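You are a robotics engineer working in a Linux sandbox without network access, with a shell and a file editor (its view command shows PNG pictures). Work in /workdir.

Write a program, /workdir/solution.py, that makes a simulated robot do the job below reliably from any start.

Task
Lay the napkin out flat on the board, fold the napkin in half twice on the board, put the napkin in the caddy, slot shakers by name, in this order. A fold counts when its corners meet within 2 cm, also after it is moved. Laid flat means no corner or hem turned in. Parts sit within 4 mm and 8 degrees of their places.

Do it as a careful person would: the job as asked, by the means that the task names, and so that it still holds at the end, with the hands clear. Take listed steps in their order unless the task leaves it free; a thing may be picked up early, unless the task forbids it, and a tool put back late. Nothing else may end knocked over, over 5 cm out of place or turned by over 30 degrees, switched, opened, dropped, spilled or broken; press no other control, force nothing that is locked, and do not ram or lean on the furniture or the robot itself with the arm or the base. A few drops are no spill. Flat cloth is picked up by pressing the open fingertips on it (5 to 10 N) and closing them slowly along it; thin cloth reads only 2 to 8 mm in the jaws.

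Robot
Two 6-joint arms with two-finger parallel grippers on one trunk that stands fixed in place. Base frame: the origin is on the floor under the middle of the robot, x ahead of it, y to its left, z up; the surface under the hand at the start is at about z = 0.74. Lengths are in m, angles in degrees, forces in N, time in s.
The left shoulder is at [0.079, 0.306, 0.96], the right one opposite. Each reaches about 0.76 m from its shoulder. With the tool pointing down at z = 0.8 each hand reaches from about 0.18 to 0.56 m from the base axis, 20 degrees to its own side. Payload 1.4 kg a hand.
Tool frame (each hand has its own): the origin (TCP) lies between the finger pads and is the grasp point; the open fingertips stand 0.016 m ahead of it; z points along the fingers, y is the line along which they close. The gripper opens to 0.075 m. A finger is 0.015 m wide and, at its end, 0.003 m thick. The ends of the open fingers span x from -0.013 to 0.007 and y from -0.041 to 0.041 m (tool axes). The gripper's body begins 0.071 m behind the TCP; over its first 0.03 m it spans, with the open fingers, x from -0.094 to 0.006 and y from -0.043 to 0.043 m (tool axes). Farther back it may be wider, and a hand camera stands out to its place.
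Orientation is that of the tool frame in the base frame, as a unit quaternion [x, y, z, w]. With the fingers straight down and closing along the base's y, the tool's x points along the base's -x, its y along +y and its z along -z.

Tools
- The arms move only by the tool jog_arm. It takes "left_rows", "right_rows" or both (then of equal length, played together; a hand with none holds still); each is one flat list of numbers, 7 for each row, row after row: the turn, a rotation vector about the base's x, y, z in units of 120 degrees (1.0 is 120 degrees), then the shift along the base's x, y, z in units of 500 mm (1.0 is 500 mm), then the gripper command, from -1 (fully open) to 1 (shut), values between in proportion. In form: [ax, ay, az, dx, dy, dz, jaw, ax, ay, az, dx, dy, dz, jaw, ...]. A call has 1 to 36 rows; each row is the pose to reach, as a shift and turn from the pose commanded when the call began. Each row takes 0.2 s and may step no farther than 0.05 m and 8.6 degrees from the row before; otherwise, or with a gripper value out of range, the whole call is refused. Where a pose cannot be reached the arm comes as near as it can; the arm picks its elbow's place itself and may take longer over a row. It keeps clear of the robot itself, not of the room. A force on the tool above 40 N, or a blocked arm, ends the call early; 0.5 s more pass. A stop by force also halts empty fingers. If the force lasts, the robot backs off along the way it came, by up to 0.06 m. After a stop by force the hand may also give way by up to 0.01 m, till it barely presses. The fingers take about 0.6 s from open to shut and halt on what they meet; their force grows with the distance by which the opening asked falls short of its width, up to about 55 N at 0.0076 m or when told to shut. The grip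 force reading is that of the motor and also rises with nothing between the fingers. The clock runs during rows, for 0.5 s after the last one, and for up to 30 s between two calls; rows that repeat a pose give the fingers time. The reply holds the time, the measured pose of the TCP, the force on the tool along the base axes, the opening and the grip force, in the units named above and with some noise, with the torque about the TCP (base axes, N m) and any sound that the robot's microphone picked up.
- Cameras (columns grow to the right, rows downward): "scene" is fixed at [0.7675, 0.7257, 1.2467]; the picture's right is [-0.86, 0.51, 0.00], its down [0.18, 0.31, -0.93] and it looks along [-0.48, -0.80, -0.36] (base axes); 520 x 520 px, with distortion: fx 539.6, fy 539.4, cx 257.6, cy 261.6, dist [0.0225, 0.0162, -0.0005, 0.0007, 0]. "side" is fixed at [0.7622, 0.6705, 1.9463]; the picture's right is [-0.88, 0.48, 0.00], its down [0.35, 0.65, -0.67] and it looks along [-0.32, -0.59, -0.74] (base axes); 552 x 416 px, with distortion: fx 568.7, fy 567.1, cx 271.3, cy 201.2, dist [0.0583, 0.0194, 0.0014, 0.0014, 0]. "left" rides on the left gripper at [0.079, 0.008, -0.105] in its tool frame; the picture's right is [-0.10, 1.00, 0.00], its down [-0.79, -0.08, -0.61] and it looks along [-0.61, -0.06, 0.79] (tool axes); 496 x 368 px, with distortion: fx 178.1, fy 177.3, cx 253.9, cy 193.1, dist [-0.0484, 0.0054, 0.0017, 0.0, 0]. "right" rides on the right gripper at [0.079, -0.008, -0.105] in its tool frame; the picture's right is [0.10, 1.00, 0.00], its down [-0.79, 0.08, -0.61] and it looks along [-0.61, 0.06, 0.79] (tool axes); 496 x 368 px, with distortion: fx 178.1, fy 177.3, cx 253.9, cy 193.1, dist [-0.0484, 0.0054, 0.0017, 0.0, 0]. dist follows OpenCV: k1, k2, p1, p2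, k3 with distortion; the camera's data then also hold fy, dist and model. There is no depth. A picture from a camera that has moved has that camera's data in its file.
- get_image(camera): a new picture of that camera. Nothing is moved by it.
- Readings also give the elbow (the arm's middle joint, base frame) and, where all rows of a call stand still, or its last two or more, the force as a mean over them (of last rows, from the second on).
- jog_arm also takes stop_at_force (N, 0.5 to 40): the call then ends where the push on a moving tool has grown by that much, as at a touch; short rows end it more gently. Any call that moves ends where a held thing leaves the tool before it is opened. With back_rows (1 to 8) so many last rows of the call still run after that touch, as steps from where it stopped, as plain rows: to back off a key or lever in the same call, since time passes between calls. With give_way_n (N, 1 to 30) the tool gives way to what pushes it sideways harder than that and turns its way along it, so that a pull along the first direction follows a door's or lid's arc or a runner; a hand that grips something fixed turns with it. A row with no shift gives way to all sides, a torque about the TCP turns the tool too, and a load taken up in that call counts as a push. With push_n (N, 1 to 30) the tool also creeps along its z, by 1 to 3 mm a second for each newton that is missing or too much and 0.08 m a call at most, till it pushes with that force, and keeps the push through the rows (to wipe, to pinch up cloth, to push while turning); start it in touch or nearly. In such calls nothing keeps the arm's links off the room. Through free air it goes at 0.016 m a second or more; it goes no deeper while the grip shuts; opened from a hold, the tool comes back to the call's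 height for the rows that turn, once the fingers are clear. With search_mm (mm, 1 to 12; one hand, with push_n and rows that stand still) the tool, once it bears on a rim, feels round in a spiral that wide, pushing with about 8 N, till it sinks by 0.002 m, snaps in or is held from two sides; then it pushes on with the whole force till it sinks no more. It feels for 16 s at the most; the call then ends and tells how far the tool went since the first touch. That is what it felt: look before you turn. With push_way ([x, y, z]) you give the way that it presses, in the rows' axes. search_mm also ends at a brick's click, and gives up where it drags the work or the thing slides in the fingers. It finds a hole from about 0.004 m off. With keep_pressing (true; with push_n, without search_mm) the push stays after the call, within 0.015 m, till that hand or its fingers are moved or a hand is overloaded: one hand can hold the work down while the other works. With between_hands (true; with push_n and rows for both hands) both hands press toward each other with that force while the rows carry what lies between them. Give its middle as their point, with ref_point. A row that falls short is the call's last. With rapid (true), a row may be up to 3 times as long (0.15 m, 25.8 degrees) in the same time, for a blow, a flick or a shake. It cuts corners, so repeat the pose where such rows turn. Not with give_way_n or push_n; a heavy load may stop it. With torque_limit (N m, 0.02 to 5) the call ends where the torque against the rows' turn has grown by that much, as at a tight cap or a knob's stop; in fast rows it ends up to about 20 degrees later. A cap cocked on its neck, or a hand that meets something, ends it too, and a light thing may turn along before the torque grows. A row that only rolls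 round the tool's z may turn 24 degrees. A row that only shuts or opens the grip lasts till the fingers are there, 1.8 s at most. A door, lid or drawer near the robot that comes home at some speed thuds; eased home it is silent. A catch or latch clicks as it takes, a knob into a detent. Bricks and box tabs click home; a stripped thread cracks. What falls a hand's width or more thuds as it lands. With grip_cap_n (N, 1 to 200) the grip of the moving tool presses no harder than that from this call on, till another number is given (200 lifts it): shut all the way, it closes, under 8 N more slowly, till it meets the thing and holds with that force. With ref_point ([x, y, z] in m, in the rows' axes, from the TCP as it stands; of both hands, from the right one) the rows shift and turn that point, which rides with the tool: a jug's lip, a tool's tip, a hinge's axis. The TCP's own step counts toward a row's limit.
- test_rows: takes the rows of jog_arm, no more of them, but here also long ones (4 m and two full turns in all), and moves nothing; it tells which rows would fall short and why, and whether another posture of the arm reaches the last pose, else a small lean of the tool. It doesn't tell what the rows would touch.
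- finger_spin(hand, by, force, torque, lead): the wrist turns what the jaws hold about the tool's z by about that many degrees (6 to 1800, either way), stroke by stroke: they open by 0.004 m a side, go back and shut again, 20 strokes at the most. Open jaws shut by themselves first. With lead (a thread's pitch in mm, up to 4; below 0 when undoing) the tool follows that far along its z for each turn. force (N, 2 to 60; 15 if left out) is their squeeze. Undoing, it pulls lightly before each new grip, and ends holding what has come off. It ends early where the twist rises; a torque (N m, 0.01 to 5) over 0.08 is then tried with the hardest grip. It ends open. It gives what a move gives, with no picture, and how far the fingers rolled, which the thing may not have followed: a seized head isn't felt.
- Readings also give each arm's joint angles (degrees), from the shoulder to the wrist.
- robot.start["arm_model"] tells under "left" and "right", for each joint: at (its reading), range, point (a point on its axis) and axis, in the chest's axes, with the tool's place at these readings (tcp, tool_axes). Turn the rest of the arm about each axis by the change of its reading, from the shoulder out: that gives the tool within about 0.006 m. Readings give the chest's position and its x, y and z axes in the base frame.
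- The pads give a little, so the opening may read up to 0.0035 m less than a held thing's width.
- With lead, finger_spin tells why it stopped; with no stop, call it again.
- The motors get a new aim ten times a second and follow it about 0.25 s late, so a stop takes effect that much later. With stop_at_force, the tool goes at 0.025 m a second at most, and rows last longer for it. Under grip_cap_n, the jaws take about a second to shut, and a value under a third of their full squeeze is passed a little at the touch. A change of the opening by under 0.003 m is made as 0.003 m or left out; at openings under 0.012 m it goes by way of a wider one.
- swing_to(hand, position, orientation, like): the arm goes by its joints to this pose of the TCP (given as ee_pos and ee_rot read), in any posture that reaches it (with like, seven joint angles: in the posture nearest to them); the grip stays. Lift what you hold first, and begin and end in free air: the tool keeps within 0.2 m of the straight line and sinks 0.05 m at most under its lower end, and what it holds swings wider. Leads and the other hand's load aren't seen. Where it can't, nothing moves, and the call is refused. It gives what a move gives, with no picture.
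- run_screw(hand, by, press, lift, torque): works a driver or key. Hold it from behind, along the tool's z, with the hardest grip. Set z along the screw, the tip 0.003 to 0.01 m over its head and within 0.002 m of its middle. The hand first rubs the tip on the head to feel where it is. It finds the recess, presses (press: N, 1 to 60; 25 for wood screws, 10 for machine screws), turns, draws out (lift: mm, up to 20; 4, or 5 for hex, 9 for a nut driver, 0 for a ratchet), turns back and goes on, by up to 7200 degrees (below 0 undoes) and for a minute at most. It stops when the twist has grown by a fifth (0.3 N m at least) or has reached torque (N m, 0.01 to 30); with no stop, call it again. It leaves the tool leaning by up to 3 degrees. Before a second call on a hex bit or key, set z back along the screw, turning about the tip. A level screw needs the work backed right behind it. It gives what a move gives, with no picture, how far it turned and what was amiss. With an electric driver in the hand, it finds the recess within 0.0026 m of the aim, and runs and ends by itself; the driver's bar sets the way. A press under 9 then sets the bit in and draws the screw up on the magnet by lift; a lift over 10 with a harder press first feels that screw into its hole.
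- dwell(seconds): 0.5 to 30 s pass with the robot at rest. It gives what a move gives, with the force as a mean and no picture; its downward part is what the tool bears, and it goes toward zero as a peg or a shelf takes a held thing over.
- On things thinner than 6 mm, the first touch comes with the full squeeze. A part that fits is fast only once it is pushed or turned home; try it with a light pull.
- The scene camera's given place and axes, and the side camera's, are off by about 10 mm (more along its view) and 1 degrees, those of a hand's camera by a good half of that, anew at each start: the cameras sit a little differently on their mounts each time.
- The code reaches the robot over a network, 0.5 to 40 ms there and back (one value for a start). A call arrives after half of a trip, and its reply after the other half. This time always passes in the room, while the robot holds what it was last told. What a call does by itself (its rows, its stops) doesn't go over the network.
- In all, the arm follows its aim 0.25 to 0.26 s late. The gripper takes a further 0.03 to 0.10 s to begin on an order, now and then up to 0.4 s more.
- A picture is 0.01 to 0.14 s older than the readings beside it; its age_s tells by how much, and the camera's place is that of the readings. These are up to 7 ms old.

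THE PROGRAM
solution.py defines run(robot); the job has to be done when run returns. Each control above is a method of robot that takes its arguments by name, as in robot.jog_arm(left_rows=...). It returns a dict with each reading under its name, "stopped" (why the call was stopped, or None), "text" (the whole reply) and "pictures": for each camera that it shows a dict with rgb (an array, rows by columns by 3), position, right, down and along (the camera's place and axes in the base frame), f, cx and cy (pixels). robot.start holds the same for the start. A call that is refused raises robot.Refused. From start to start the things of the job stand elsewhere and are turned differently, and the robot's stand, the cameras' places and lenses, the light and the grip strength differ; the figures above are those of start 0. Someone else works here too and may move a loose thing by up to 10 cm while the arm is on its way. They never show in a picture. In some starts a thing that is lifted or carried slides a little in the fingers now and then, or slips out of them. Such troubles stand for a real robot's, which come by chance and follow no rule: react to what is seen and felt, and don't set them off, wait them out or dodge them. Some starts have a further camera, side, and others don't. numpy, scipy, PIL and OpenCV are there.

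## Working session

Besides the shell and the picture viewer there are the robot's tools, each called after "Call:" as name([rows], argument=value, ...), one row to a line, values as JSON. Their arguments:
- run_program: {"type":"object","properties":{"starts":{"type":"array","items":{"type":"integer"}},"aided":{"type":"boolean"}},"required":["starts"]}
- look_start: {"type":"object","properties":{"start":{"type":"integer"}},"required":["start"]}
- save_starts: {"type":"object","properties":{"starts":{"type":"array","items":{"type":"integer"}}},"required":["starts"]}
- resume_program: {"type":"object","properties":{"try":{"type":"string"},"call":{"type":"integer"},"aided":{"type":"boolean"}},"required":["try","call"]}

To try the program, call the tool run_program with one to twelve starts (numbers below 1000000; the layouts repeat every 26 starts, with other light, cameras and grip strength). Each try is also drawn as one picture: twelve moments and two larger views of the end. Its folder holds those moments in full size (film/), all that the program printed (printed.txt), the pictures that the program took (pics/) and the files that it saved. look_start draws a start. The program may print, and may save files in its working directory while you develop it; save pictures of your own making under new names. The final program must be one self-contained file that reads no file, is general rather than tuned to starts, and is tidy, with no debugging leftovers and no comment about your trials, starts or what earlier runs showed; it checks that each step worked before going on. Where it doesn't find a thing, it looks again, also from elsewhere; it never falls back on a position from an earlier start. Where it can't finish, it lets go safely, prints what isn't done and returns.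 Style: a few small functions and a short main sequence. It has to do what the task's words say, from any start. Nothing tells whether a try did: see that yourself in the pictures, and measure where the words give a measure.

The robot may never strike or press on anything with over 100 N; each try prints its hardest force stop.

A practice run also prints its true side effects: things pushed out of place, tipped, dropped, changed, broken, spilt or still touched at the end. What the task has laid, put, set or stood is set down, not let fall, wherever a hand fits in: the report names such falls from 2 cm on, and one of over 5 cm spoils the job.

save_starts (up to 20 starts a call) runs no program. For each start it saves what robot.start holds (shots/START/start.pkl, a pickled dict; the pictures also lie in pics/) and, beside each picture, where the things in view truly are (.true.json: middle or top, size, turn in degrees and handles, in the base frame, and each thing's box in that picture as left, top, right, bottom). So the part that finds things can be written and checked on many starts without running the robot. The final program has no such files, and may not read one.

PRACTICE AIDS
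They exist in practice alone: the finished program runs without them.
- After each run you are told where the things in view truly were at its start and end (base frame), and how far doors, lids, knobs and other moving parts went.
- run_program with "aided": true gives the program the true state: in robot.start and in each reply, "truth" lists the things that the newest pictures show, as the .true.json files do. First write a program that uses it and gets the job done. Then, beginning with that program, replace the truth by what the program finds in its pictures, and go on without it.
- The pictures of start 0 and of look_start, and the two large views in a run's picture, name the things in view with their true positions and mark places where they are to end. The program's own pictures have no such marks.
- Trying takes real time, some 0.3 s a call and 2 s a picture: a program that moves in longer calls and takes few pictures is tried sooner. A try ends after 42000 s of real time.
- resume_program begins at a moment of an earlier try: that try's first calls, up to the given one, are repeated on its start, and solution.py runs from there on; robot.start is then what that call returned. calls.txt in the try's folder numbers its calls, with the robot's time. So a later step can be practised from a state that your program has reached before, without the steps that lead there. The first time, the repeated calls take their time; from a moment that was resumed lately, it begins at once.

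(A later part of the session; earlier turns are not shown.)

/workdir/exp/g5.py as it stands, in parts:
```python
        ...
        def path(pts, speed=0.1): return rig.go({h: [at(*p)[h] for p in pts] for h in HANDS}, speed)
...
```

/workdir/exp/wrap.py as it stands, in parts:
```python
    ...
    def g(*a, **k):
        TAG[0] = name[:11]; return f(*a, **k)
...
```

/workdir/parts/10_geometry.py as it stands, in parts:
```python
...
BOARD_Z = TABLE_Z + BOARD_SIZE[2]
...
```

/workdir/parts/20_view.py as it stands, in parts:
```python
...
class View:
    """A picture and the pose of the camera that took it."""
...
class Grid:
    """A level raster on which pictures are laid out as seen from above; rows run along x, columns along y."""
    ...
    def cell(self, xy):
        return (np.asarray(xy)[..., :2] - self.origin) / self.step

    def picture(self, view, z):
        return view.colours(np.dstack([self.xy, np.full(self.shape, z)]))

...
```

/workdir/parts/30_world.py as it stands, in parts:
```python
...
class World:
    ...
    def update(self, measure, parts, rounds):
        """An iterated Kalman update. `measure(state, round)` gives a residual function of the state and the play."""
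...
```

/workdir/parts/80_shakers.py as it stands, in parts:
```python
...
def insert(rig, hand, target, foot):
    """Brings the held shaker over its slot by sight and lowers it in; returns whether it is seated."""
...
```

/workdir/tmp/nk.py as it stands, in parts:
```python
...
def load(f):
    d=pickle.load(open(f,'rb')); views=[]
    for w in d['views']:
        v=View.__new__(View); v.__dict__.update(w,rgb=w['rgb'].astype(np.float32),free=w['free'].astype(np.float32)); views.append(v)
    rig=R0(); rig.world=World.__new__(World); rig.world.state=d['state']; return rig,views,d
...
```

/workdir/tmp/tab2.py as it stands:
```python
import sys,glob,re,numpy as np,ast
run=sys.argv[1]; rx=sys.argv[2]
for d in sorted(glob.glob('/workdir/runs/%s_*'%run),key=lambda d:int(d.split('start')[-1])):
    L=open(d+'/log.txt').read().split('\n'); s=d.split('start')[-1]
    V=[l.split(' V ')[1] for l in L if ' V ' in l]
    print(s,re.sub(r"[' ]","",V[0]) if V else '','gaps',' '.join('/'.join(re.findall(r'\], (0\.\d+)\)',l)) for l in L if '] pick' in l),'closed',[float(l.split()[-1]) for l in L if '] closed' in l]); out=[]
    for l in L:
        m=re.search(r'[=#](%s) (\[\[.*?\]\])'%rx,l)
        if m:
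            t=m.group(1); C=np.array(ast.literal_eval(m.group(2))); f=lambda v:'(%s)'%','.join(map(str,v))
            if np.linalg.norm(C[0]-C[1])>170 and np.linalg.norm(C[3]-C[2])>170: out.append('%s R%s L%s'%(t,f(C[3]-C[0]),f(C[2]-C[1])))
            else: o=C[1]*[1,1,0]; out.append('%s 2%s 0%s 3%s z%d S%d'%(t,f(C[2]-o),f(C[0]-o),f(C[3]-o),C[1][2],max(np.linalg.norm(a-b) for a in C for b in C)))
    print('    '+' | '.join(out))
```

```bash
cd /workdir; cat tmp/rep.py; python3 tmp/rep.py 111 'zzz' 'strip,square,near2' 300 6 2139,2165,2248,2914,2940,2222 >/dev/null
```

```text
import sys,glob,cv2,numpy as np,re
# usage: rep.py run 'logregex' 'pat,pat' width rows_per_start(last n pictures) [starts]
run,rx,pats,w=sys.argv[1],sys.argv[2],sys.argv[3],int(sys.argv[4]); per=int(sys.argv[5]) if len(sys.argv)>5 else 1
ds=sorted((d for r in run.split(',') for d in glob.glob('/workdir/runs/%s_*'%r)),key=lambda d:(d.split('/')[-1][:3],int(d.split('start')[-1])))
if len(sys.argv)>6: ds=[d for d in ds if d.split('start')[-1] in sys.argv[6].split(',')]
rows=[]
for d in ds:
    s=d.split('start')[-1]
    if rx:
        for l in open(d+'/log.txt'):
            if re.search(rx,l): print(s,re.sub(r', ',',',l.rstrip().split('] ',1)[-1])[:210])
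    ims=[]
    for p in pats.split(',') if pats else []:
        fs=sorted(glob.glob(d+'/s[0-9]*_'+p+'.png')); im=cv2.imread(fs[-1]) if fs else np.zeros((w,w,3),np.uint8)
        im=cv2.resize(im,(w,w),interpolation=cv2.INTER_AREA); cv2.putText(im,s+' '+p,(3,12),0,0.42,(0,255,255),1); ims.append(im)
    if ims: rows.append(np.hstack(ims))
if rows:
    while len(rows)%per: rows.append(rows[0]*0)
    cv2.imwrite('/workdir/tmp/m.png',np.vstack([np.hstack(rows[i:i+per]) for i in range(0,len(rows),per)]))
```

View /workdir/tmp/m.png

```text
read_image /workdir/tmp/m.png failed: ret.returncode=1, ret.stderr=b'convert: the picture is 5400x300 pixels; each side may be at most 4096\n'
```

```bash
cd /workdir; sed -n 108,135p exp/p17.py | cut -c1-240; python3 tmp/rep.py 111 '' 'strip,square,near2' 300 2 2139,2165,2248,2914,2940,2222 >/dev/null
```

```text
    if kind == "loose": rig.grip(dict.fromkeys(HANDS, opening), rows=1)
    rig.openings.update(dict.fromkeys(HANDS, opening))
    stop = rig.go({hand: [f @ shifted(T, [x, side_of(hand) * sep / 2, 0] - t * drop) for x, t in steps] for hand, T in turned(1).items()}, speed); probe("brushed"); log("brush stop", stop)
    rig.go({hand: shifted(rig.tool(hand), 0.01 * way + 0.04 * UP) for hand in HANDS}, 0.1); rig.busy.clear()
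    return 45
def close_up(rig, point, tag):
    hand = rig.nearer(point); v = rig.look_at(hand, point, 0.85, 0); u = v.project(point).astype(int)
    a = np.pad(np.clip(v.rgb, 0, 255).astype(np.uint8), ((90, 90), (90, 90), (0, 0)))[u[1]:u[1] + 180, u[0]:u[0] + 180]
    if a.size: cv2.imwrite("s%03d_%s.png" % (SPY[0].n, tag), cv2.resize(a, (440, 440), interpolation=cv2.INTER_CUBIC)[..., ::-1])
def sweep(rig, n, opened):
    corner, normals = open_corner(n, opened); hand = rig.nearer(corner); rig.openings[hand] = 0.0
    P = [corner + [x, -0.035, z] for x, z in ((-0.1, 0.03), (-0.09, 0.011), (0.0, 0.01), (0.04, 0.012))]
    rig.travel({hand: tool_pose(P[0], 0)}); rig.go({hand: [tool_pose(p, 0) for p in P[1:]]}, 0.07); rig.rise([hand], BOARD_Z + 0.05)
def iron(rig, n, opened, way, inset):
    corner, normals = open_corner(n, opened); out = unit(sum(normals)); hand = rig.nearer(corner)
    p = corner - inset * out; q = Pinch(p - 0.02 * direction(heading_of(out) + way), p + 0.02 * direction(heading_of(out) + way), rig.bearing(hand, p))
    rig.openings[hand] = 0.0; T = shifted(q.pose(rig, hand), 0.03 * UP)
    rig.travel({hand: T}); rig.go({hand: shifted(T, -0.012 * UP)}); rig.settle({hand: shifted(T, -0.012 * UP)}); rig.grip({hand: 0.0}, rows=10, **pressing(4))
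    rig.jog({hand: q.rows(np.r_[0, np.linspace(0.013, 0.05, 8), 0.05])}, **pressing(4)); rig.rise([hand], BOARD_Z + 0.05, 0.08)
def carry(rig, n, opened, V):
    hand = "right"; inside = compartment(rig)
    goal = onto_board(rig, np.array([0.36, inside[1, 3], BOARD_Z]), 0.105); goal[0] = max(goal[0], onto_board(rig, inside[:3, 3], 0.105)[0] - 0.03)
    swivel(rig, n, np.array([0.16, 0.16]), n.yaw, -n.yaw, goal); TAG[0] = "slid"; n = see_napkin(rig); result(rig, "slid")
    kind = V.get("carry", "side")
    if kind == "side": pinch = hem_pinch(n.side_middle(2), direction(n.yaw - 90), V.get("dc", 0.04), 0, 0.002)
    elif kind == "top": pinch = Pinch(n.side_middle(2) + 0.012 * direction(n.yaw + 90), n.side_middle(2) + 0.07 * direction(n.yaw + 90), 0)
    else:
        c = n.farthest(direction(opened + 180)); pinch = pleat(c, unit(n.middle - c), rig.bearing(hand, c), 0.022, 0.066)
```

View /workdir/tmp/m.png

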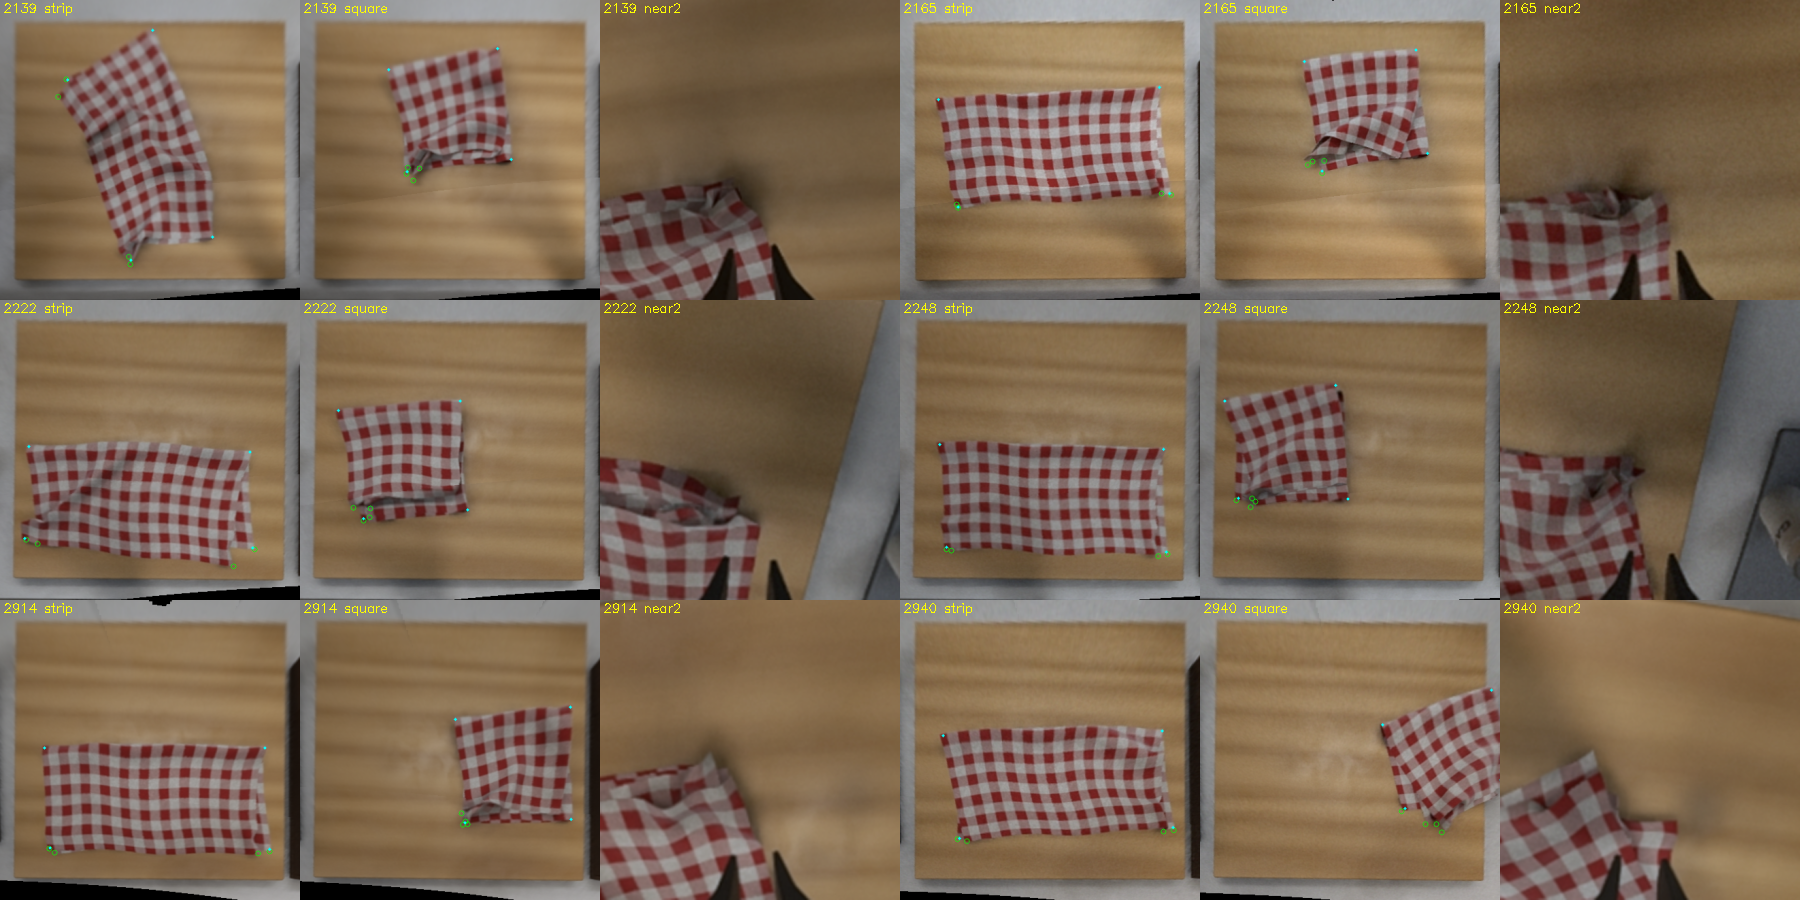

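```bash
cd /workdir; cat > tmp/f3.py <<'E'
import pickle,sys,re,numpy as np
np.set_printoptions(suppress=True,precision=0,linewidth=200)
for a in sys.argv[1:]:
  r,s=a.split(':'); d='/workdir/runs/%s_start%s/'%(r,s); L=open(d+'log.txt').read()
  lo=int(re.findall(r'\[(\d+) \d+s\] #heldE',L)[-1]); hi=int(re.search(r'\[(\d+) \d+s\] #placed2',L).group(1))+2
  C=pickle.load(open(d+'calls.pkl','rb')); prev=None; off=dict(left=np.zeros(3),right=np.zeros(3)); print(a)
  for i,(n,kw,x) in enumerate(C,1):
    if n!='jog_arm': continue
    if lo<=i<=hi:
        for h in off:
            cmd=np.array(kw[h+'_rows'][-4:-1])*500 if h+'_rows' in kw else 0
            off[h]=off[h]+cmd-(np.array(x[h+'_ee_pos'])-prev[h+'_ee_pos'])*1000
        print(i,len(kw.get('left_rows',[]))//7,'sep',round(1000*np.linalg.norm(np.subtract(x['left_ee_pos'],x['right_ee_pos']))),'z',x['left_ee_pos'][2],'offL',off['left'],'offR',off['right'],'FL',np.array(x['left_contact_force']),'FR',np.array(x['right_contact_force']),x['left_finger_gap'],x['right_finger_gap'],x['stopped'] or '')
    prev=x
  print('\n'.join(l[:200] for l in L.split('\n') if re.search('heldE|top2|LAND|lower|placed2|=square|E moved',l)))
E
python3 tmp/f3.py 111:2914 111:2248
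```

```text
111:2914
164 19 sep 111 z 1.1138 offL [ 1.  8. -1.] offR [ -4. -16.  -3.] FL [-5. -1. -5.] FR [3. 5. 2.] 0.0028 0.0028 
166 2 sep 111 z 1.1139 offL [ 1.  8. -1.] offR [ -4. -16.  -3.] FL [-2. -2. -3.] FR [ 0.  3. -1.] 0.0028 0.0028 
168 14 sep 113 z 0.9196 offL [ 8. 21. -5.] offR [  1. -25.  -9.] FL [-6. -2. -2.] FR [-9. -0. -2.] 0.0031 0.0031 
170 11 sep 123 z 1.112 offL [ 0. 24. -5.] offR [ -8. -33. -11.] FL [ 1. -7.  1.] FR [4. 8. 3.] 0.0034 0.0031 
171 2 sep 123 z 1.1119 offL [ 0. 24. -4.] offR [ -8. -33. -11.] FL [ 2. -8.  1.] FR [2. 7. 1.] 0.0034 0.0031 
173 14 sep 124 z 0.9144 offL [ 8. 30. -3.] offR [ -2. -38. -12.] FL [ 2. -7.  0.] FR [8. 9. 3.] 0.0034 0.0031 
175 2 sep 126 z 0.8919 offL [ 8. 33. -6.] offR [ -3. -43. -12.] FL [-4. -5. -2.] FR [-10.   4.  -1.] 0.0034 0.0031 
178 8 sep 126 z 0.8425 offL [ 1. 38. -6.] offR [ -9. -44.  -6.] FL [-10.  -4.  -0.] FR [ 4. 10.  0.] 0.0028 0.0028 
181 6 sep 124 z 0.7902 offL [-2. 41. -7.] offR [-12. -47.  -8.] FL [  3. -10.  -1.] FR [ 6. 11. -1.] 0.0031 0.0028 
182 1 sep 124 z 0.789 offL [-2. 44. -8.] offR [-13. -49.  -7.] FL [ 7. -9. -2.] FR [2. 8. 0.] 0.0031 0.0028 
183 1 sep 125 z 0.7881 offL [-2. 46. -7.] offR [-13. -52.  -7.] FL [ 0. -9.  0.] FR [ 5. 12. -1.] 0.0031 0.0028 
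184 1 sep 125 z 0.7895 offL [-3. 49. -8.] offR [-14. -54.  -8.] FL [-3. -9.  0.] FR [-2.  8.  0.] 0.0031 0.0028 
186 6 sep 237 z 0.7914 offL [  2.  10. -10.] offR [ 3. -2.  4.] FL [-1. -1.  3.] FR [3. 2. 0.] 0.0635 0.044 
187 6 sep 249 z 0.8739 offL [3. 1. 7.] offR [ 2. -1.  8.] FL [-5.  2. -2.] FR [-4. -2. -2.] 0.0635 0.044 
[146 210s] E moved [-19.  20.   0.]
[163 228s] #heldE [[-183, 13, 10], [69, 167, 1], [79, 163, 2], [-181, 17, 7]] tips [[-165, 9, 14], [-115, -56, 5]] [0.0028, 0.0028]
[165 232s] #top2 [[-193, -8, 326], [-155, 11, 76], [-142, 2, 65], [-184, -8, 324]] tips [[-177, -19, 336], [-163, -123, 337]] [0.0028, 0.0028]
[169 237s] LAND [5, -2, -1] hang [15, -8, -11] sep 107
[174 244s] LAND [5, -4, -2] hang [27, -8, -10] sep 119
[177 246s] lower [-107.  -20.] 1
[180 248s] lower [-108.  -19.] 1
[185 253s] #placed2 [[-101, -23, 18], [-109, -21, 1], [-104, -24, 1], [-99, -22, 14]] tips [[-89, -31, 17], [-79, -155, 17]] [0.0031, 0.0028]
[193 263s] =square [[-108, -26, 22], [-109, -19, 3], [-104, -23, 2], [-92, -17, 22]] pairs [[-16, -9, 0], [-5, 4, 1]] spread 25 open 0.25 top 38
111:2248
163 18 sep 127 z 1.1017 offL [-0. 10.  1.] offR [ -5. -12.  -4.] FL [-2. -1. -4.] FR [ 2.  2. -0.] 0.003 0.0021 
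165 2 sep 127 z 1.1014 offL [-0. 10.  1.] offR [ -5. -12.  -4.] FL [-1. -3. -2.] FR [ 0.  2. -1.] 0.003 0.0021 
167 14 sep 125 z 0.9066 offL [ 8. 18. -2.] offR [  2. -26. -11.] FL [-7.  1. -2.] FR [1. 4. 0.] 0.0033 0.0021 
169 11 sep 144 z 1.1021 offL [ 0. 26. -2.] offR [ -8. -24. -11.] FL [-1. -5. -3.] FR [4. 6. 4.] 0.003 0.0024 
170 2 sep 144 z 1.1021 offL [ 0. 26. -2.] offR [ -8. -24. -11.] FL [-1. -5. -2.] FR [1. 5. 2.] 0.003 0.0024 
172 14 sep 138 z 0.9078 offL [11. 26. -7.] offR [ -1. -33. -11.] FL [-6. -1. -1.] FR [-5.  4.  0.] 0.003 0.0021 
174 2 sep 139 z 0.8841 offL [  7.  31. -12.] offR [ -6. -36. -13.] FL [ 6. -7.  1.] FR [6. 7. 2.] 0.003 0.0021 
177 7 sep 140 z 0.8397 offL [  3.  35. -13.] offR [ -8. -37.  -8.] FL [-7. -2. -1.] FR [-3.  7.  1.] 0.003 0.0021 
180 6 sep 141 z 0.7898 offL [ -2.  38. -17.] offR [-10. -38.  -8.] FL [ 1. -5.  2.] FR [ 7.  6. -1.] 0.003 0.0021 
181 1 sep 142 z 0.7845 offL [ -3.  38. -16.] offR [ -9. -41.  -6.] FL [-1. -7. -0.] FR [ 4.  8. -0.] 0.003 0.0024 
182 1 sep 143 z 0.7835 offL [ -3.  40. -14.] offR [ -9. -42.  -8.] FL [  7. -12.  -1.] FR [-3.  6. -1.] 0.003 0.0024 
183 1 sep 143 z 0.7833 offL [ -2.  41. -11.] offR [ -8. -43.  -9.] FL [-2. -7. -0.] FR [-2.  7.  1.] 0.0033 0.0024 
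185 6 sep 220 z 0.7897 offL [  1.  22. -17.] offR [-0. -4. -0.] FL [ 1. -2.  4.] FR [ 1.  0. -1.] 0.0639 0.0444 
186 6 sep 241 z 0.8692 offL [2. 3. 1.] offR [ 1. -3.  2.] FL [ 6. -3.  1.] FR [ 5.  1. -0.] 0.0642 0.0444 
[146 207s] E moved [-16.  18.   0.]
[162 224s] #heldE [[-164, 130, 23], [108, 198, 1], [105, 204, 2], [-167, 124, 9]] tips [[-164, 119, 7], [-141, 30, 12]] [0.003, 0.0021]
[164 229s] #top2 [[-175, 149, 349], [-130, 146, 70], [-130, 161, 74], [-174, 140, 337]] tips [[-174, 139, 334], [-162, 33, 339]] [0.003, 0.0021]
[168 234s] LAND [18, 32, 0] hang [1, 15, 4] sep 107
[173 241s] LAND [6, 13, 0] hang [9, -1, -4] sep 121
[176 242s] lower [-77. 158.] 1
[179 245s] lower [-71. 168.] 1
[184 249s] #placed2 [[-53, 165, 28], [-80, 155, 1], [-72, 168, 1], [-56, 157, 15]] tips [[-52, 157, 13], [-43, 29, 17]] [0.0033, 0.0024]
[192 259s] =square [[-71, 144, 23], [-84, 146, 1], [-74, 167, 1], [-76, 139, 11]] pairs [[5, 5, 12], [-10, -21, 0]] spread 31 open 0.27 top 28
```

```bash
cd /workdir; sed -n '/^VARIANTS/,$p' exp/p17.py | cut -c1-250; python3 tmp/tab2.py 110 'square|fixed|ironed|swept|iron.*' | cut -c1-230; sed -n '/^VARIANTS/,$p' exp/p15.py | cut -c1-250 | head -40
```

```text
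VARIANTS = {2758: dict(hem=0.027, brush="loose", carry="side"), 2784: dict(hem=0.027, brush="wide", carry="top"), 2810: dict(hem=0.027, brush="run", z=0.06, carry="pleat"),
            2836: dict(brush="loose", carry="side"), 2862: dict(drape=1, carry="top"), 2197: dict(drape=1, carry="side"),
            2223: dict(hem=0.022, brush="loose", pitch=20, carry="pleat"), 2170: dict(drape=1, hem=0.027, carry="pleat"), 2196: dict(brush="wide", yaw=(-40, -40), carry="top"),
            2035: dict(hem=0.027, brush="wide", z=0.035, carry="side"), 2061: dict(drape=1, hem=0.027, carry="side"), 2087: dict(brush="run", z=0.04, yaw=(-40, -40), carry="pleat")}
def experiment(robot):
    V = VARIANTS[START]; log("V", V); CAP[0] = 200
    PAR.update(dict(left=(0.006, 0.018, 0), right=(0.001, 0.004, 0)) if V.get("drape") else dict(left=(0.002, 0.016, 0), right=(-0.005, 0.005, 0)))
    rig = Rig(robot); survey(rig); RIG[:] = [rig]
    n = lay_flat(rig); log("FLAT"); CAP[0] = 480
    while not fold_by_corners(rig, push_away(rig, n)): n = lay_flat(rig)
    TAG[0] = "strip"; n = see_napkin(rig); result(rig, "strip")
    TAG[0] = "turned"; n = turn_strip(rig, n)
    TAG[0] = "fold2"; opened = (drape2 if V.get("drape") else flip2)(rig, *take_end(rig, n, V), V)
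    TAG[0] = "square"; n = see_napkin(rig); result(rig, "square"); close_up(rig, open_corner(n, opened)[0], "near1")
    C = truth_now(rig); TAG[0] = "fixed"
    if V.get("drape"): iron(rig, n, opened, 0, 0.032)
    elif C[[0, 3], 0].mean() < C[[1, 2], 0].mean() - 0.012: sweep(rig, n, opened)
    else: iron(rig, n, opened, 0, 0.032)
    n = see_napkin(rig); result(rig, "fixed"); close_up(rig, open_corner(n, opened)[0], "near2")
    if spread(truth("napkin", "own_corners")) < 70: carry(rig, n, opened, V); result(rig, "caddy")
2035 {hem:0.027,brush:wide,z:0.035,carry:side} gaps 0.0016/0.0016 0.0016/0.0084 closed []
    square 2(-9,-3,9) 0(47,-66,3) 3(138,-20,13) z1 S148 | fixed 2(-10,-3,9) 0(46,-65,3) 3(134,-22,2) z1 S145
2061 {drape:1,hem:0.027,carry:side} gaps 0.0015/0.0018 0.0018/0.0022 closed []
    square 2(-11,-46,1) 0(-22,-62,1) 3(128,-181,19) z1 S222 | fixed 2(-10,-43,1) 0(-27,-58,1) 3(121,-179,19) z1 S216
2087 {brush:run,z:0.04,yaw:(-40,-40),carry:pleat} gaps 0.0018/0.0018 0.0033 0.0027 closed []
    square 2(-12,3,1) 0(-41,-27,3) 3(-9,-39,7) z1 S49 | fixed 2(-12,2,2) 0(-4,-56,8) 3(41,-71,16) z1 S91
2170 {drape:1,hem:0.027,carry:pleat} gaps 0.0018/0.0018 0.0024/0.0022 0.0029 closed []
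    square 2(-10,4,1) 0(-13,-29,1) 3(-12,-40,13) z2 S45 | fixed 2(-9,6,1) 0(-27,-26,1) 3(-15,-34,13) z2 S42
2196 {brush:wide,yaw:(-40,-40),carry:top} gaps 0.0017/0.0017 0.002 0.0017 closed []
    square 2(9,-2,1) 0(79,-45,14) 3(96,-64,12) z1 S115 | fixed 2(10,-2,1) 0(78,-48,15) 3(94,-67,11) z1 S115
2197 {drape:1,carry:side} gaps 0.0016/0.0016 0.0023 0.0023 0.0018 closed []
    square 2(38,27,1) 0(5,4,10) 3(9,-15,11) z1 S52 | fixed 2(36,28,1) 0(7,4,3) 3(7,-25,1) z1 S60
2223 {hem:0.022,brush:loose,pitch:20,carry:pleat} gaps 0.0014/0.0022 0.0018/0.0029 closed []
    square 2(-17,11,1) 0(3,-106,26) 3(52,-63,39) z1 S121 | fixed 2(-17,11,1) 0(122,-90,3) 3(147,-61,-9) z1 S179
2758 {hem:0.027,brush:loose,carry:side} gaps 0.0017/0.002 0.0006/0.0017 0.0014/0.0023 closed []
    square 2(-1,-5,3) 0(99,-142,29) 3(78,-145,13) z1 S175 | fixed 2(-3,-7,3) 0(100,-140,29) 3(78,-143,13) z1 S174
2784 {hem:0.027,brush:wide,carry:top} gaps 0.0016/0.002 0.0121/0.0119 0.0121/0.0126 closed []
    
2810 {hem:0.027,brush:run,z:0.06,carry:pleat} gaps 0.0019/0.0024 0.0/0.0048 0.0019/0.0017 closed []
    square R(149,88,14) L(32,50,0) | fixed R(149,88,14) L(27,51,0)
2836 {brush:loose,carry:side} gaps 0.0016/0.0022 0.0017 0.0016 closed []
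    
2862 {drape:1,carry:top} gaps 0.0016/0.0016 0.002 0.0086 closed []
    square 2(2,-98,1) 0(-10,-36,1) 3(135,-68,7) z1 S151 | fixed 2(6,-100,1) 0(7,-37,2) 3(139,-66,8) z1 S154
VARIANTS = {2446: dict(g=[T(0.03), T(0.02)]), 2472: dict(g=[T1(0.02), T1(0.02)]), 2498: dict(g=[N(0.025, 0.025, 0.01), T(0.02)]), 2524: dict(g=[T(0.03, 0.03), N(0.02, 0.02, 0.005)], steps=DRAG), 2550: dict(g=[N(0.02, 0.015, 0.02), N(0.02, 0.015, 0.0)
            2576: dict(g=[T1(0.04), T(0.02)]),
            2067: dict(g=[T(0.03), T(0.02)]), 2093: dict(g=[T1(0.03), N(0.02, 0.02, 0.005)], steps=DRAG), 2119: dict(g=[N(0.025, 0.025, 0.01), T1(0.02)]), 2040: dict(g=[T(0.04), T(0.02)]), 2066: dict(g=[T(0.03, 0.03), T(0.02)], steps=DRAG), 2092: dic
def experiment(robot):
    V = VARIANTS[START]; PAR.update(left=(0.002, 0.011, 0), right=(-0.005, -0.002, 0)); log("V", list(V)); CAP[0] = 190
    rig = Rig(robot); survey(rig); RIG[:] = [rig]
    n = lay_flat(rig); log("FLAT"); CAP[0] = 380
    while not fold_by_corners(rig, push_away(rig, n)): n = lay_flat(rig)
    TAG[0] = "strip"; n = see_napkin(rig); result(rig, "strip")
    TAG[0] = "fold2"; opened = fold_again(rig, n, V); TAG[0] = "square"; n = see_napkin(rig); result(rig, "square")
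    for k, steps in enumerate(V["g"]):
        if opened is not None and spread(truth("napkin", "own_corners")) < 100:
            log("G", steps); gather(rig, n, opened, steps); TAG[0] = "tidy%d" % k; n = see_napkin(rig); result(rig, "tidy")
```

```bash
cd /workdir; for d in $(grep -l LAND runs/*/log.txt | cut -d/ -f2); do echo -n "$d "; grep -E ' V ' runs/$d/log.txt | sed 's/.* V //' | tr -d "' " | cut -c1-60 | tr '\n' ' '; grep -E '=(strip|turned)' runs/$d/log.txt | tail -1 | sed 's/.*pairs//; s/spread.*//' | tr -d ' ' | tr '\n' ' '; grep LAND runs/$d/log.txt | sed 's/.*LAND//' | tr -d ' ' | tr '\n' ' '; echo; done | grep -v 'hem:' | cut -c1-260; sed -n '/^def drape2/,/^def [a-z]/p;/^def fold_again/,/^def [a-z]/p' exp/p16.py | cut -c1-220
```

```text
109_start1983 {comp:1,carry:open} [[-4,-13,-1],[-10,0,-10]] Ahigh[12,60,8]hang[-11,50,33]at[24,14,1]sep110 Ehigh[38,45,8]hang[3,15,29]at[-34,3,1]sep114 fast[7,4,26]hang[10,13,29]at[-77,89,28]sep117 toA[32,13,2]hang[10,14,28]at[-16,67,1]sep116 toE[44,7,8]hang[1
109_start2009 {hang:1} [[-7,-9,-7],[-4,0,-8]] drag[39,36,11]hang[-7,17,31]at[-17,34,5]sep118 plunge[32,32,7]hang[-1,21,29]at[-27,55,3]sep122 Afront[55,33,6]hang[-2,29,37]at[-30,52,3]sep123 Efront[45,62,9]hang[-1,25,27]at[-36,1,3]sep124 Ehigh2[39,20,-2]hang[26,
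109_start2118 {carry:open} [[-7,-1,-1],[9,16,0]] fast[80,51,16]hang[-8,-2,21]at[-26,70,1]sep111 toA[34,14,4]hang[19,-20,10]at[-37,45,2]sep117 tight[19,1,0]hang[10,-12,7]at[-24,76,2]sep126 drag[17,6,1]hang[19,-10,7]at[-15,64,4]sep126 plunge[14,-9,0]hang[17,-8,7
109_start2144 {comp:1,hang:1} [[-8,-3,-1],[1,9,-6]] fast[169,18,0]hang[75,-15,53]at[-44,78,1]sep107 toA[134,4,0]hang[76,1,55]at[-37,66,1]sep117 tight[138,-17,0]hang[69,-13,60]at[-25,98,1]sep122 drag[146,-17,0]hang[68,-9,60]at[-16,95,1]sep121 plunge[105,-21,0]h
109_start2145 {hang:1} [[-3,-1,-3],[-2,11,-21]] fast[16,59,-8]hang[-26,55,9]at[10,21,9]sep117 toA[9,57,13]hang[-32,66,4]at[22,-13,1]sep120 tight[25,57,0]hang[-12,55,8]at[13,15,1]sep126 drag[43,142,14]hang[-20,65,6]at[26,0,1]sep126 plunge[27,43,4]hang[-16,64,6]
109_start2171 {comp:1,carry:open} [[-2,-22,0],[-35,17,-11]] fast[55,21,5]hang[2,16,37]at[70,80,18]sep118 toA[57,23,4]hang[1,32,38]at[62,79,13]sep119 tight[53,17,10]hang[12,42,36]at[69,92,4]sep124 drag[51,15,3]hang[10,47,35]at[103,94,6]sep122 plunge[50,23,7]han
109_start2602 {hang:1} [[-3,3,-6],[-2,18,-2]] Ahigh[18,-10,5]hang[7,9,21]at[-4,75,5]sep112 Ehigh[33,35,1]hang[30,7,19]at[-38,-12,1]sep117 fast[49,34,1]hang[19,4,17]at[-27,74,1]sep119 toA[34,37,0]hang[9,-1,18]at[-45,44,1]sep119 toE[29,2,3]hang[18,7,17]at[-14,11
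109_start2628 {} [[-6,-4,-6],[-1,14,-1]] drag[27,25,5]hang[1,0,9]at[19,18,1]sep115 plunge[35,16,5]hang[1,8,10]at[-8,32,1]sep118 Afront[1,10,11]hang[-2,8,12]at[-9,20,31]sep124 Efront[29,57,-7]hang[-5,8,12]at[-18,-19,9]sep120 Ehigh2[-14,36,-6]hang[-11,21,11]at[3
109_start2654 {comp:1} [[-9,-11,-10],[-5,2,-13]] Ahigh[12,16,13]hang[20,16,-6]at[18,67,7]sep117 Ehigh[29,28,0]hang[28,1,-1]at[-13,-38,1]sep117 fast[0,7,-3]hang[10,3,-6]at[0,67,4]sep118 toA[1,2,0]hang[8,2,-7]at[-4,44,1]sep118 toE[0,5,-1]hang[12,6,-7]at[35,89,2]
109_start2680 {comp:1,hang:1} [[-6,-6,-1],[1,11,-4]] drag[19,7,0]hang[39,34,13]at[37,92,1]sep112 plunge[-39,54,-19]hang[33,31,9]at[55,42,25]sep115 Afront[38,0,0]hang[81,72,12]at[28,80,1]sep117 Efront[20,18,-4]hang[33,37,14]at[-15,60,8]sep118 Ehigh2[33,29,-2]ha
109_start2706 {comp:1,hang:1} [[-6,-5,-1],[-4,10,-1]] Ahigh[26,20,6]hang[12,27,15]at[13,43,10]sep116 Ehigh[35,40,3]hang[12,-8,8]at[-10,-47,1]sep119 fast[20,9,3]hang[22,-3,7]at[-4,74,2]sep118 toA[20,-2,0]hang[12,-11,7]at[1,48,1]sep119 toE[18,-9,0]hang[23,7,6]at
109_start2732 {comp:1} [[-6,-9,-5],[-6,5,-6]] drag[25,21,-1]hang[13,12,15]at[23,68,2]sep112 plunge[85,7,0]hang[18,11,11]at[-4,58,1]sep117 Afront[35,-17,0]hang[16,-3,8]at[40,75,1]sep121 Efront[28,12,0]hang[8,1,6]at[-20,49,1]sep121 Ehigh2[20,13,-1]hang[16,-11,10
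110_start2197 {drape:1,carry:side} [[-10,7,-1],[16,5,-7]] [30,11,0]hang[37,-1,6]sep110 [41,21,0]hang[35,7,2]sep114 
110_start2862 {drape:1,carry:top} [[-51,-4,0],[-8,9,-10]] [3,-86,0]hang[-14,-91,-35]sep116 [-4,-95,0]hang[-5,-91,-19]sep118 
111_start2139 {g:[(V,0.008),(U,0.008)],carry:closed} [[-13,-11,0],[26,-10,0]] [12,4,-2]hang[28,3,-1]sep101 [8,-3,-2]hang[19,-6,-4]sep109 
111_start2165 {g:[(P,0.0),(D,0.008)],carry:pleat} [[-24,-12,-1],[-1,5,-2]] [17,-1,0]hang[12,-12,-3]sep111 [18,-2,0]hang[10,-20,-4]sep117 
111_start2248 {g:[(P,0.0)],carry:diag} [[-15,-8,0],[-7,0,-1]] [18,32,0]hang[1,15,4]sep107 [6,13,0]hang[9,-1,-4]sep121 
111_start2275 {g:[(D,0.008),(P,0.0)],carry:hem} [[-108,-5,-1],[-30,8,0]] [-58,-123,2]hang[16,-113,-55]sep105 [-56,-146,4]hang[28,-147,-58]sep111 
111_start2914 {g:[(P,0.0),(D,0.008)],carry:closed} [[-17,-19,-11],[-9,4,0]] [5,-2,-1]hang[15,-8,-11]sep107 [5,-4,-2]hang[27,-8,-10]sep119 
111_start2940 {g:[(U,0.008),(V,0.008)],carry:pleat} [[-10,-12,0],[10,6,-4]] [24,24,0]hang[35,19,7]sep113 [16,16,0]hang[28,9,5]sep118 
def fold_again(rig, strip, V):
    s = page_side(rig)
    near_hand = "left" if s > 0 else "right"; far_hand = other(near_hand)
    for attempt, (inset, bite) in enumerate([(0.02, 0.064), (0.022, 0.068)] if V.get("comp") else [(0.014, 0.054), (0.017, 0.06)]):
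        C = strip.corners
        corners = dict(zip((near_hand, far_hand), (C[2], C[3]) if s > 0 else (C[1], C[0])))
        hem = hem_frame(corners); yaw = heading_of(hem[:3, 0])
        pa = pleat(corners[near_hand], direction(yaw - 45 * s), 45 * s, inset, bite)
        pe = hem_pinch(corners[far_hand], -direction(yaw + 45 * s), V.get("d", 0.032), 45 * s, 0.002)
        pinches = {near_hand: pa, far_hand: pe}
        ok = pick_up(rig, {near_hand: pa}, 0.014); probe("heldA")
        if ok and 0.0018 <= rig.gap(near_hand) < 0.005:
            T = leaned(tool_pose(at_height(pa.middle, BOARD_Z + 0.01), pa.heading), np.cross(direction(-25 * s), UP) * np.radians(V.get("lean", 30)))
            rig.go({near_hand: T}, 0.1)
            rig.openings[far_hand] = pe.bite; rig.travel({far_hand: shifted(pe.pose(rig, far_hand), 0.07 * UP)})
            seen = napkin_on_board(rig, [rig.look(far_hand)])
            E = seen.farthest(-direction(yaw + 45 * s)) if seen else corners[far_hand]; log("E moved", ((E - corners[far_hand]) * 1000).round())
            if np.linalg.norm(E - corners[far_hand]) < 0.045:
                corners[far_hand] = E; pe = pinches[far_hand] = hem_pinch(E, -direction(yaw + 45 * s), V.get("d", 0.032), 45 * s, 0.002)
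            if pick_up(rig, {far_hand: pe}, 0.012): break
        let_go(rig, pinches); TAG[0] = "strip"; strip = see_napkin(rig); result(rig, "again"); TAG[0] = "fold2"
    else: return None
    probe("heldE")
    hem = hem_frame(corners) @ pose([0, 0, 0], turn(np.radians(yaw - heading_of(hem_frame(corners)[:3, 0])) * UP))
    grips = {hand: grip_on(rig, hand, pinch, corners[hand], hem) for hand, pinch in pinches.items()}
    R = hem[:3, :3].T @ tool_pose(np.zeros(3), pe.heading)[:3, :3]
    grips[far_hand] = pose(apply(grips[far_hand], TIP) - R @ TIP, R)
    sep = V.get("width", 0.156)
    middle = onto_board(rig, np.array([0.41, 0, BOARD_Z]), 0.145)
    place = pose(middle - 0.055 * AHEAD)
    low, top = hem @ pose([0.04, 0, 0.15]), place @ pose([-0.09, 0, 0.335])
    hands_at(rig, grips, sep, [between(low, top, t) for t in (0, 0.25, 0.5, 0.75, 1)]); probe("top2")
    for name in V["land"] + ["base"]:
        if holds_cloth(rig, HANDS): landing(rig, grips, sep, place, s, LANDINGS[name], name)
    if holds_cloth(rig, HANDS):
        hands_at(rig, grips, sep, [place @ pose([0.09, 0, 0.115])]); lay2(rig, grips, sep, place, s, V)
    let_go(rig, pinches)
    return 135 * s

L1, L2 = ["Ahigh", "Ehigh", "fast", "toA", "toE", "tight", "base"], ["drag", "plunge", "Afront", "Efront", "Ehigh2", "slack", "base"]
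L3 = ["fast", "toA", "tight", "drag", "plunge", "Ahigh", "base"]
VARIANTS = {2602: dict(land=L1, hang=1), 2628: dict(land=L2), 2654: dict(land=L1, comp=1), 2680: dict(land=L2, comp=1, hang=1), 2706: dict(land=L1, comp=1, hang=1), 2732: dict(land=L2, comp=1),
            2145: dict(land=L3, hang=1), 2171: dict(land=L3, comp=1, carry="open"), 2118: dict(land=L3, carry="open"), 2144: dict(land=L3, comp=1, hang=1), 1983: dict(land=L1, comp=1, carry="open"), 2009: dict(land=L2, h
def experiment(robot):
```

```bash
cd /workdir; sed -n '/^def flip2/,/^def close_up/p' exp/p17.py | cut -c1-260; for s in 2087 2196 2836 2035; do echo == $s; sed -n '/#heldE/,/=square/p' runs/110_start$s/log.txt | grep -E '#|=' | cut -c1-190; done; ls runs/110_start2087/s*.png | cut -d/ -f3 | tr '\n' ' '
```

```text
def flip2(rig, pinches, grips, hem, V):
    d = V.get("hem", 0.02); R = 0.148 - d; sep = 0.156
    grips = {hand: shifted(T, -apply(T, TIP)[0] * AHEAD) for hand, T in grips.items()}
    def turned(t):
        return {hand: leaned(turned_about(T, apply(T, TIP), t * V.get("yaw", (0, 0))[hand == "right"]), np.radians(t * V.get("pitch", 0)) * LEFT) for hand, T in grips.items()}
    hands_at(rig, grips, sep, [hem @ pose([d + x, 0, z]) for x, z in ((0.005, 0.04), (0.02, 0.09), (0.03, R + 0.004), (0.045, R))], 0.08); probe("top2")
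    z = V.get("z", 0.016); short = V.get("short", 0.008)
    for angles in ((68, 52), (38, 24, np.degrees(np.arcsin(z / R)))):
        seen = napkin_on_board(rig, [rig.look(hand) for hand in HANDS])
        far = {hand: seen.farthest(direction(45 * side_of(hand))) for hand in HANDS}
        end = hem_frame(far); end = pose(open_corner(seen, 45)[0], end[:3, :3]) @ pose([0, -sep / 2, 0]); log("end", ((end - board_top(rig))[:2, 3] * 1000).round(), round(heading_of(end[:3, 0])))
        for a in angles:
            if R * np.sin(np.radians(a)) < z - 0.001: continue
            f = end @ pose([-d - short - R + R * np.cos(np.radians(a)), 0, R * np.sin(np.radians(a))])
            hands_at(rig, turned(min((90 - a) / 60, 1)), sep, [f], 0.08)
        probe("mid2" if angles[0] == 68 else "low2")
    snap2("low2", "left")
    way = end[:3, 0]; kind = V.get("brush", "loose"); drop = (z - V.get("zb", 0.011)) * UP
    opening, steps, speed = dict(loose=(0.013, [(0.03, 1), (0.08, 1)], 0.05), wide=(0.05, [(0.025, 0), (0.026, 1), (0.1, 1)], 0.05), run=(0.045, [(0.07, 1), (0.115, 1)], 0.09))[kind]
    if kind == "loose": rig.grip(dict.fromkeys(HANDS, opening), rows=1)
    rig.openings.update(dict.fromkeys(HANDS, opening))
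    stop = rig.go({hand: [f @ shifted(T, [x, side_of(hand) * sep / 2, 0] - t * drop) for x, t in steps] for hand, T in turned(1).items()}, speed); probe("brushed"); log("brush stop", stop)
    rig.go({hand: shifted(rig.tool(hand), 0.01 * way + 0.04 * UP) for hand in HANDS}, 0.1); rig.busy.clear()
    return 45
def close_up(rig, point, tag):
== 2087
[159 230s] #heldE [[-99, 94, 11], [58, 124, 1], [48, 130, 2], [-68, 69, 15]] tips [[-87, 79, 10], [-101, 9, 9]] [0.0033, 0.0027]
[161 233s] #top2 [[-68, 109, 134], [66, 132, 1], [57, 139, 2], [-36, 84, 140]] tips [[-54, 97, 134], [-37, 9, 135]] [0.0033, 0.0027]
[166 236s] #mid2 [[-14, 122, 101], [66, 131, 1], [57, 139, 2], [9, 88, 107]] tips [[-7, 109, 101], [24, 3, 102]] [0.003, 0.0027]
[172 240s] #low2 [[30, 151, 41], [67, 132, 1], [58, 139, 2], [34, 111, 45]] tips [[28, 136, 40], [39, 21, 41]] [0.003, 0.0027]
[175 243s] #brushed [[39, 97, 2], [80, 124, 1], [68, 127, 1], [72, 85, 7]] tips [[134, 178, 10], [156, -3, 10]] [0.0453, 0.0447]
[182 252s] =square [[39, 97, 3], [80, 124, 1], [68, 127, 1], [71, 85, 7]] pairs [[-32, 12, -4], [12, -3, 0]] spread 49 open 0.2 top 43
== 2196
[218 302s] #heldE [[-87, 192, 13], [71, 217, 0], [80, 213, 1], [-68, 177, 12]] tips [[-82, 186, 8], [-88, 68, 6]] [0.002, 0.0017]
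[220 304s] #top2 [[-56, 200, 123], [71, 216, 0], [79, 211, 1], [-36, 187, 124]] tips [[-49, 194, 121], [-24, 75, 133]] [0.002, 0.0017]
[225 309s] #mid2 [[92, 109, 98], [42, 156, 1], [50, 157, 1], [94, 92, 115]] tips [[95, 100, 104], [109, -14, 98]] [0.0017, 0.0017]
[231 314s] #low2 [[99, 105, 99], [41, 140, 1], [50, 141, 1], [102, 87, 114]] tips [[102, 95, 103], [129, -32, 91]] [0.0017, 0.0017]
[234 317s] #brushed [[120, 95, 14], [41, 140, 1], [50, 139, 1], [137, 77, 12]] tips [[96, 99, 83], [137, -42, 87]] [0.0496, 0.0502]
[240 324s] =square [[120, 96, 14], [41, 141, 1], [50, 139, 1], [137, 77, 12]] pairs [[-17, 19, 2], [-9, 2, 0]] spread 115 open 0.26 top 46
== 2836
[163 236s] #heldE [[-144, -156, 1], [-90, 119, 1], [-87, 124, 12], [-158, -121, 2]] tips [[-54, 114, 6], [-240, -595, 208]] [0.0017, 0.0446]
[170 243s] =again [[-144, -156, 1], [-91, 119, 1], [-93, 126, 1], [-158, -121, 2]] pairs [[14, -35, -1], [2, -7, 0]] spread 286 open 0.49 top 24
[183 266s] #heldA [[-133, -161, 1], [-108, 139, 1], [-94, 143, 23], [-154, -131, 2]] tips [[-74, 134, 7], [-240, -593, 207]] [0.0016, 0.0446]
[184 266s] #heldE [[-133, -161, 1], [-108, 139, 1], [-94, 143, 23], [-154, -131, 2]] tips [[-74, 134, 7], [-240, -593, 207]] [0.0016, 0.0446]
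[191 273s] =again [[-133, -162, 1], [-109, 141, 1], [-109, 149, 1], [-153, -132, 3]] pairs [[20, -30, -2], [0, -8, 0]] spread 311 open 0.52 top 19
    TAG[0] = "fold2"; opened = (drape2 if V.get("drape") else flip2)(rig, *take_end(rig, n, V), V)
== 2035
[153 207s] #heldE [[-160, -9, 1], [13, 160, 1], [4, 161, 9], [-152, 12, 11]] tips [[-122, -9, 13], [-68, -92, 10]] [0.0016, 0.0084]
[155 210s] #top2 [[-48, -69, 27], [18, 165, 1], [9, 167, 8], [-120, 52, 125]] tips [[-93, 25, 124], [-29, -49, 130]] [0.0016, 0.0072]
[160 215s] #mid2 [[-1, 145, 58], [18, 165, 1], [9, 167, 8], [79, 156, 98]] tips [[67, 122, 95], [21, 31, 102]] [0.0016, 0.0024]
[166 219s] #low2 [[55, 115, 6], [18, 165, 1], [10, 167, 9], [118, 116, 30]] tips [[98, 86, 31], [40, -4, 35]] [0.0016, 0.0024]
[169 222s] #brushed [[38, 65, 5], [-3, 131, 1], [-13, 128, 10], [134, 106, 13]] tips [[210, 64, 16], [94, -80, 5]] [0.05, 0.0496]
[176 232s] =square [[41, 57, 3], [-6, 123, 1], [-15, 120, 9], [132, 103, 13]] pairs [[-91, -46, -10], [9, 3, -8]] spread 148 open 0.32 top 29
s017_start.png s028_draw_corner.png s039_draw_corner.png s051_draw_corner.png s062_draw_corner.png s080_fold_by_cor.png s083_fold_by_cor.png s088_pplaced.png s095_strip.png s109_turned.png s123_turned.png s135_turned.png s145_pheldA.png s148_fold2.png s159_pheldE.png s161_ptop2.png s163_fold2.png s166_pmid2.png s168_fold2.png s172_plow2.png s173_low2.png s175_pbrushed.png s181_square.png s184_near1.png s194_fixed.png s197_near2.png 
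```

```bash
cd /workdir; cat > tmp/hemv.py <<'E'
import sys,glob,pickle,cv2,numpy as np
sys.path.insert(0,'/workdir'); exec(open('/workdir/parts/10_geometry.py').read()); exec(open('/workdir/parts/20_view.py').read())
ims=[]
for a in sys.argv[1:]:
    r,s,tag=a.split(':'); d=pickle.load(open(sorted(glob.glob('/workdir/runs/%s_start%s/k*_%s.pkl'%(r,s,tag)))[0],'rb'))
    v=View.__new__(View); v.__dict__.update(d['views'][0],rgb=d['views'][0]['rgb'].astype(np.float32),free=d['views'][0]['free'].astype(np.float32))
    C=d['C']; g=Grid(C.mean(0)+[0.035,0,0],(0.15,0.38),0.0004); im=np.clip(g.picture(v,BOARD_Z+0.003)[0]*1.3,0,255).astype(np.uint8)[...,::-1].copy()
    for k,c in enumerate(C): cv2.circle(im,tuple(int(x) for x in g.cell(c)[::-1]),5,(0,255,0) if k>1 else (255,0,0),1)
    im=im[::-1,::-1].copy(); cv2.putText(im,a,(5,16),0,0.6,(0,255,255),1); ims.append(im)
while len(ims)%2: ims.append(ims[0]*0)
cv2.imwrite('/workdir/tmp/m.png',np.vstack([np.hstack(ims[i:i+2]) for i in range(0,len(ims),2)]))
E
ls runs/102_start1328/k* | tail -8; python3 tmp/hemv.py 110:2197:strip 110:2223:strip 110:2810:strip 111:2888:strip 102:1328:strip 102:1380:strip
```

```text
runs/102_start1328/k055_draw_corner.pkl
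runs/102_start1328/k066_draw_corner.pkl
runs/102_start1328/k080_fold1.pkl
runs/102_start1328/k081_fold1.pkl
runs/102_start1328/k083_fold1.pkl
runs/102_start1328/k084_fold1.pkl
runs/102_start1328/k093_strip.pkl
runs/102_start1328/k120_square.pkl
```

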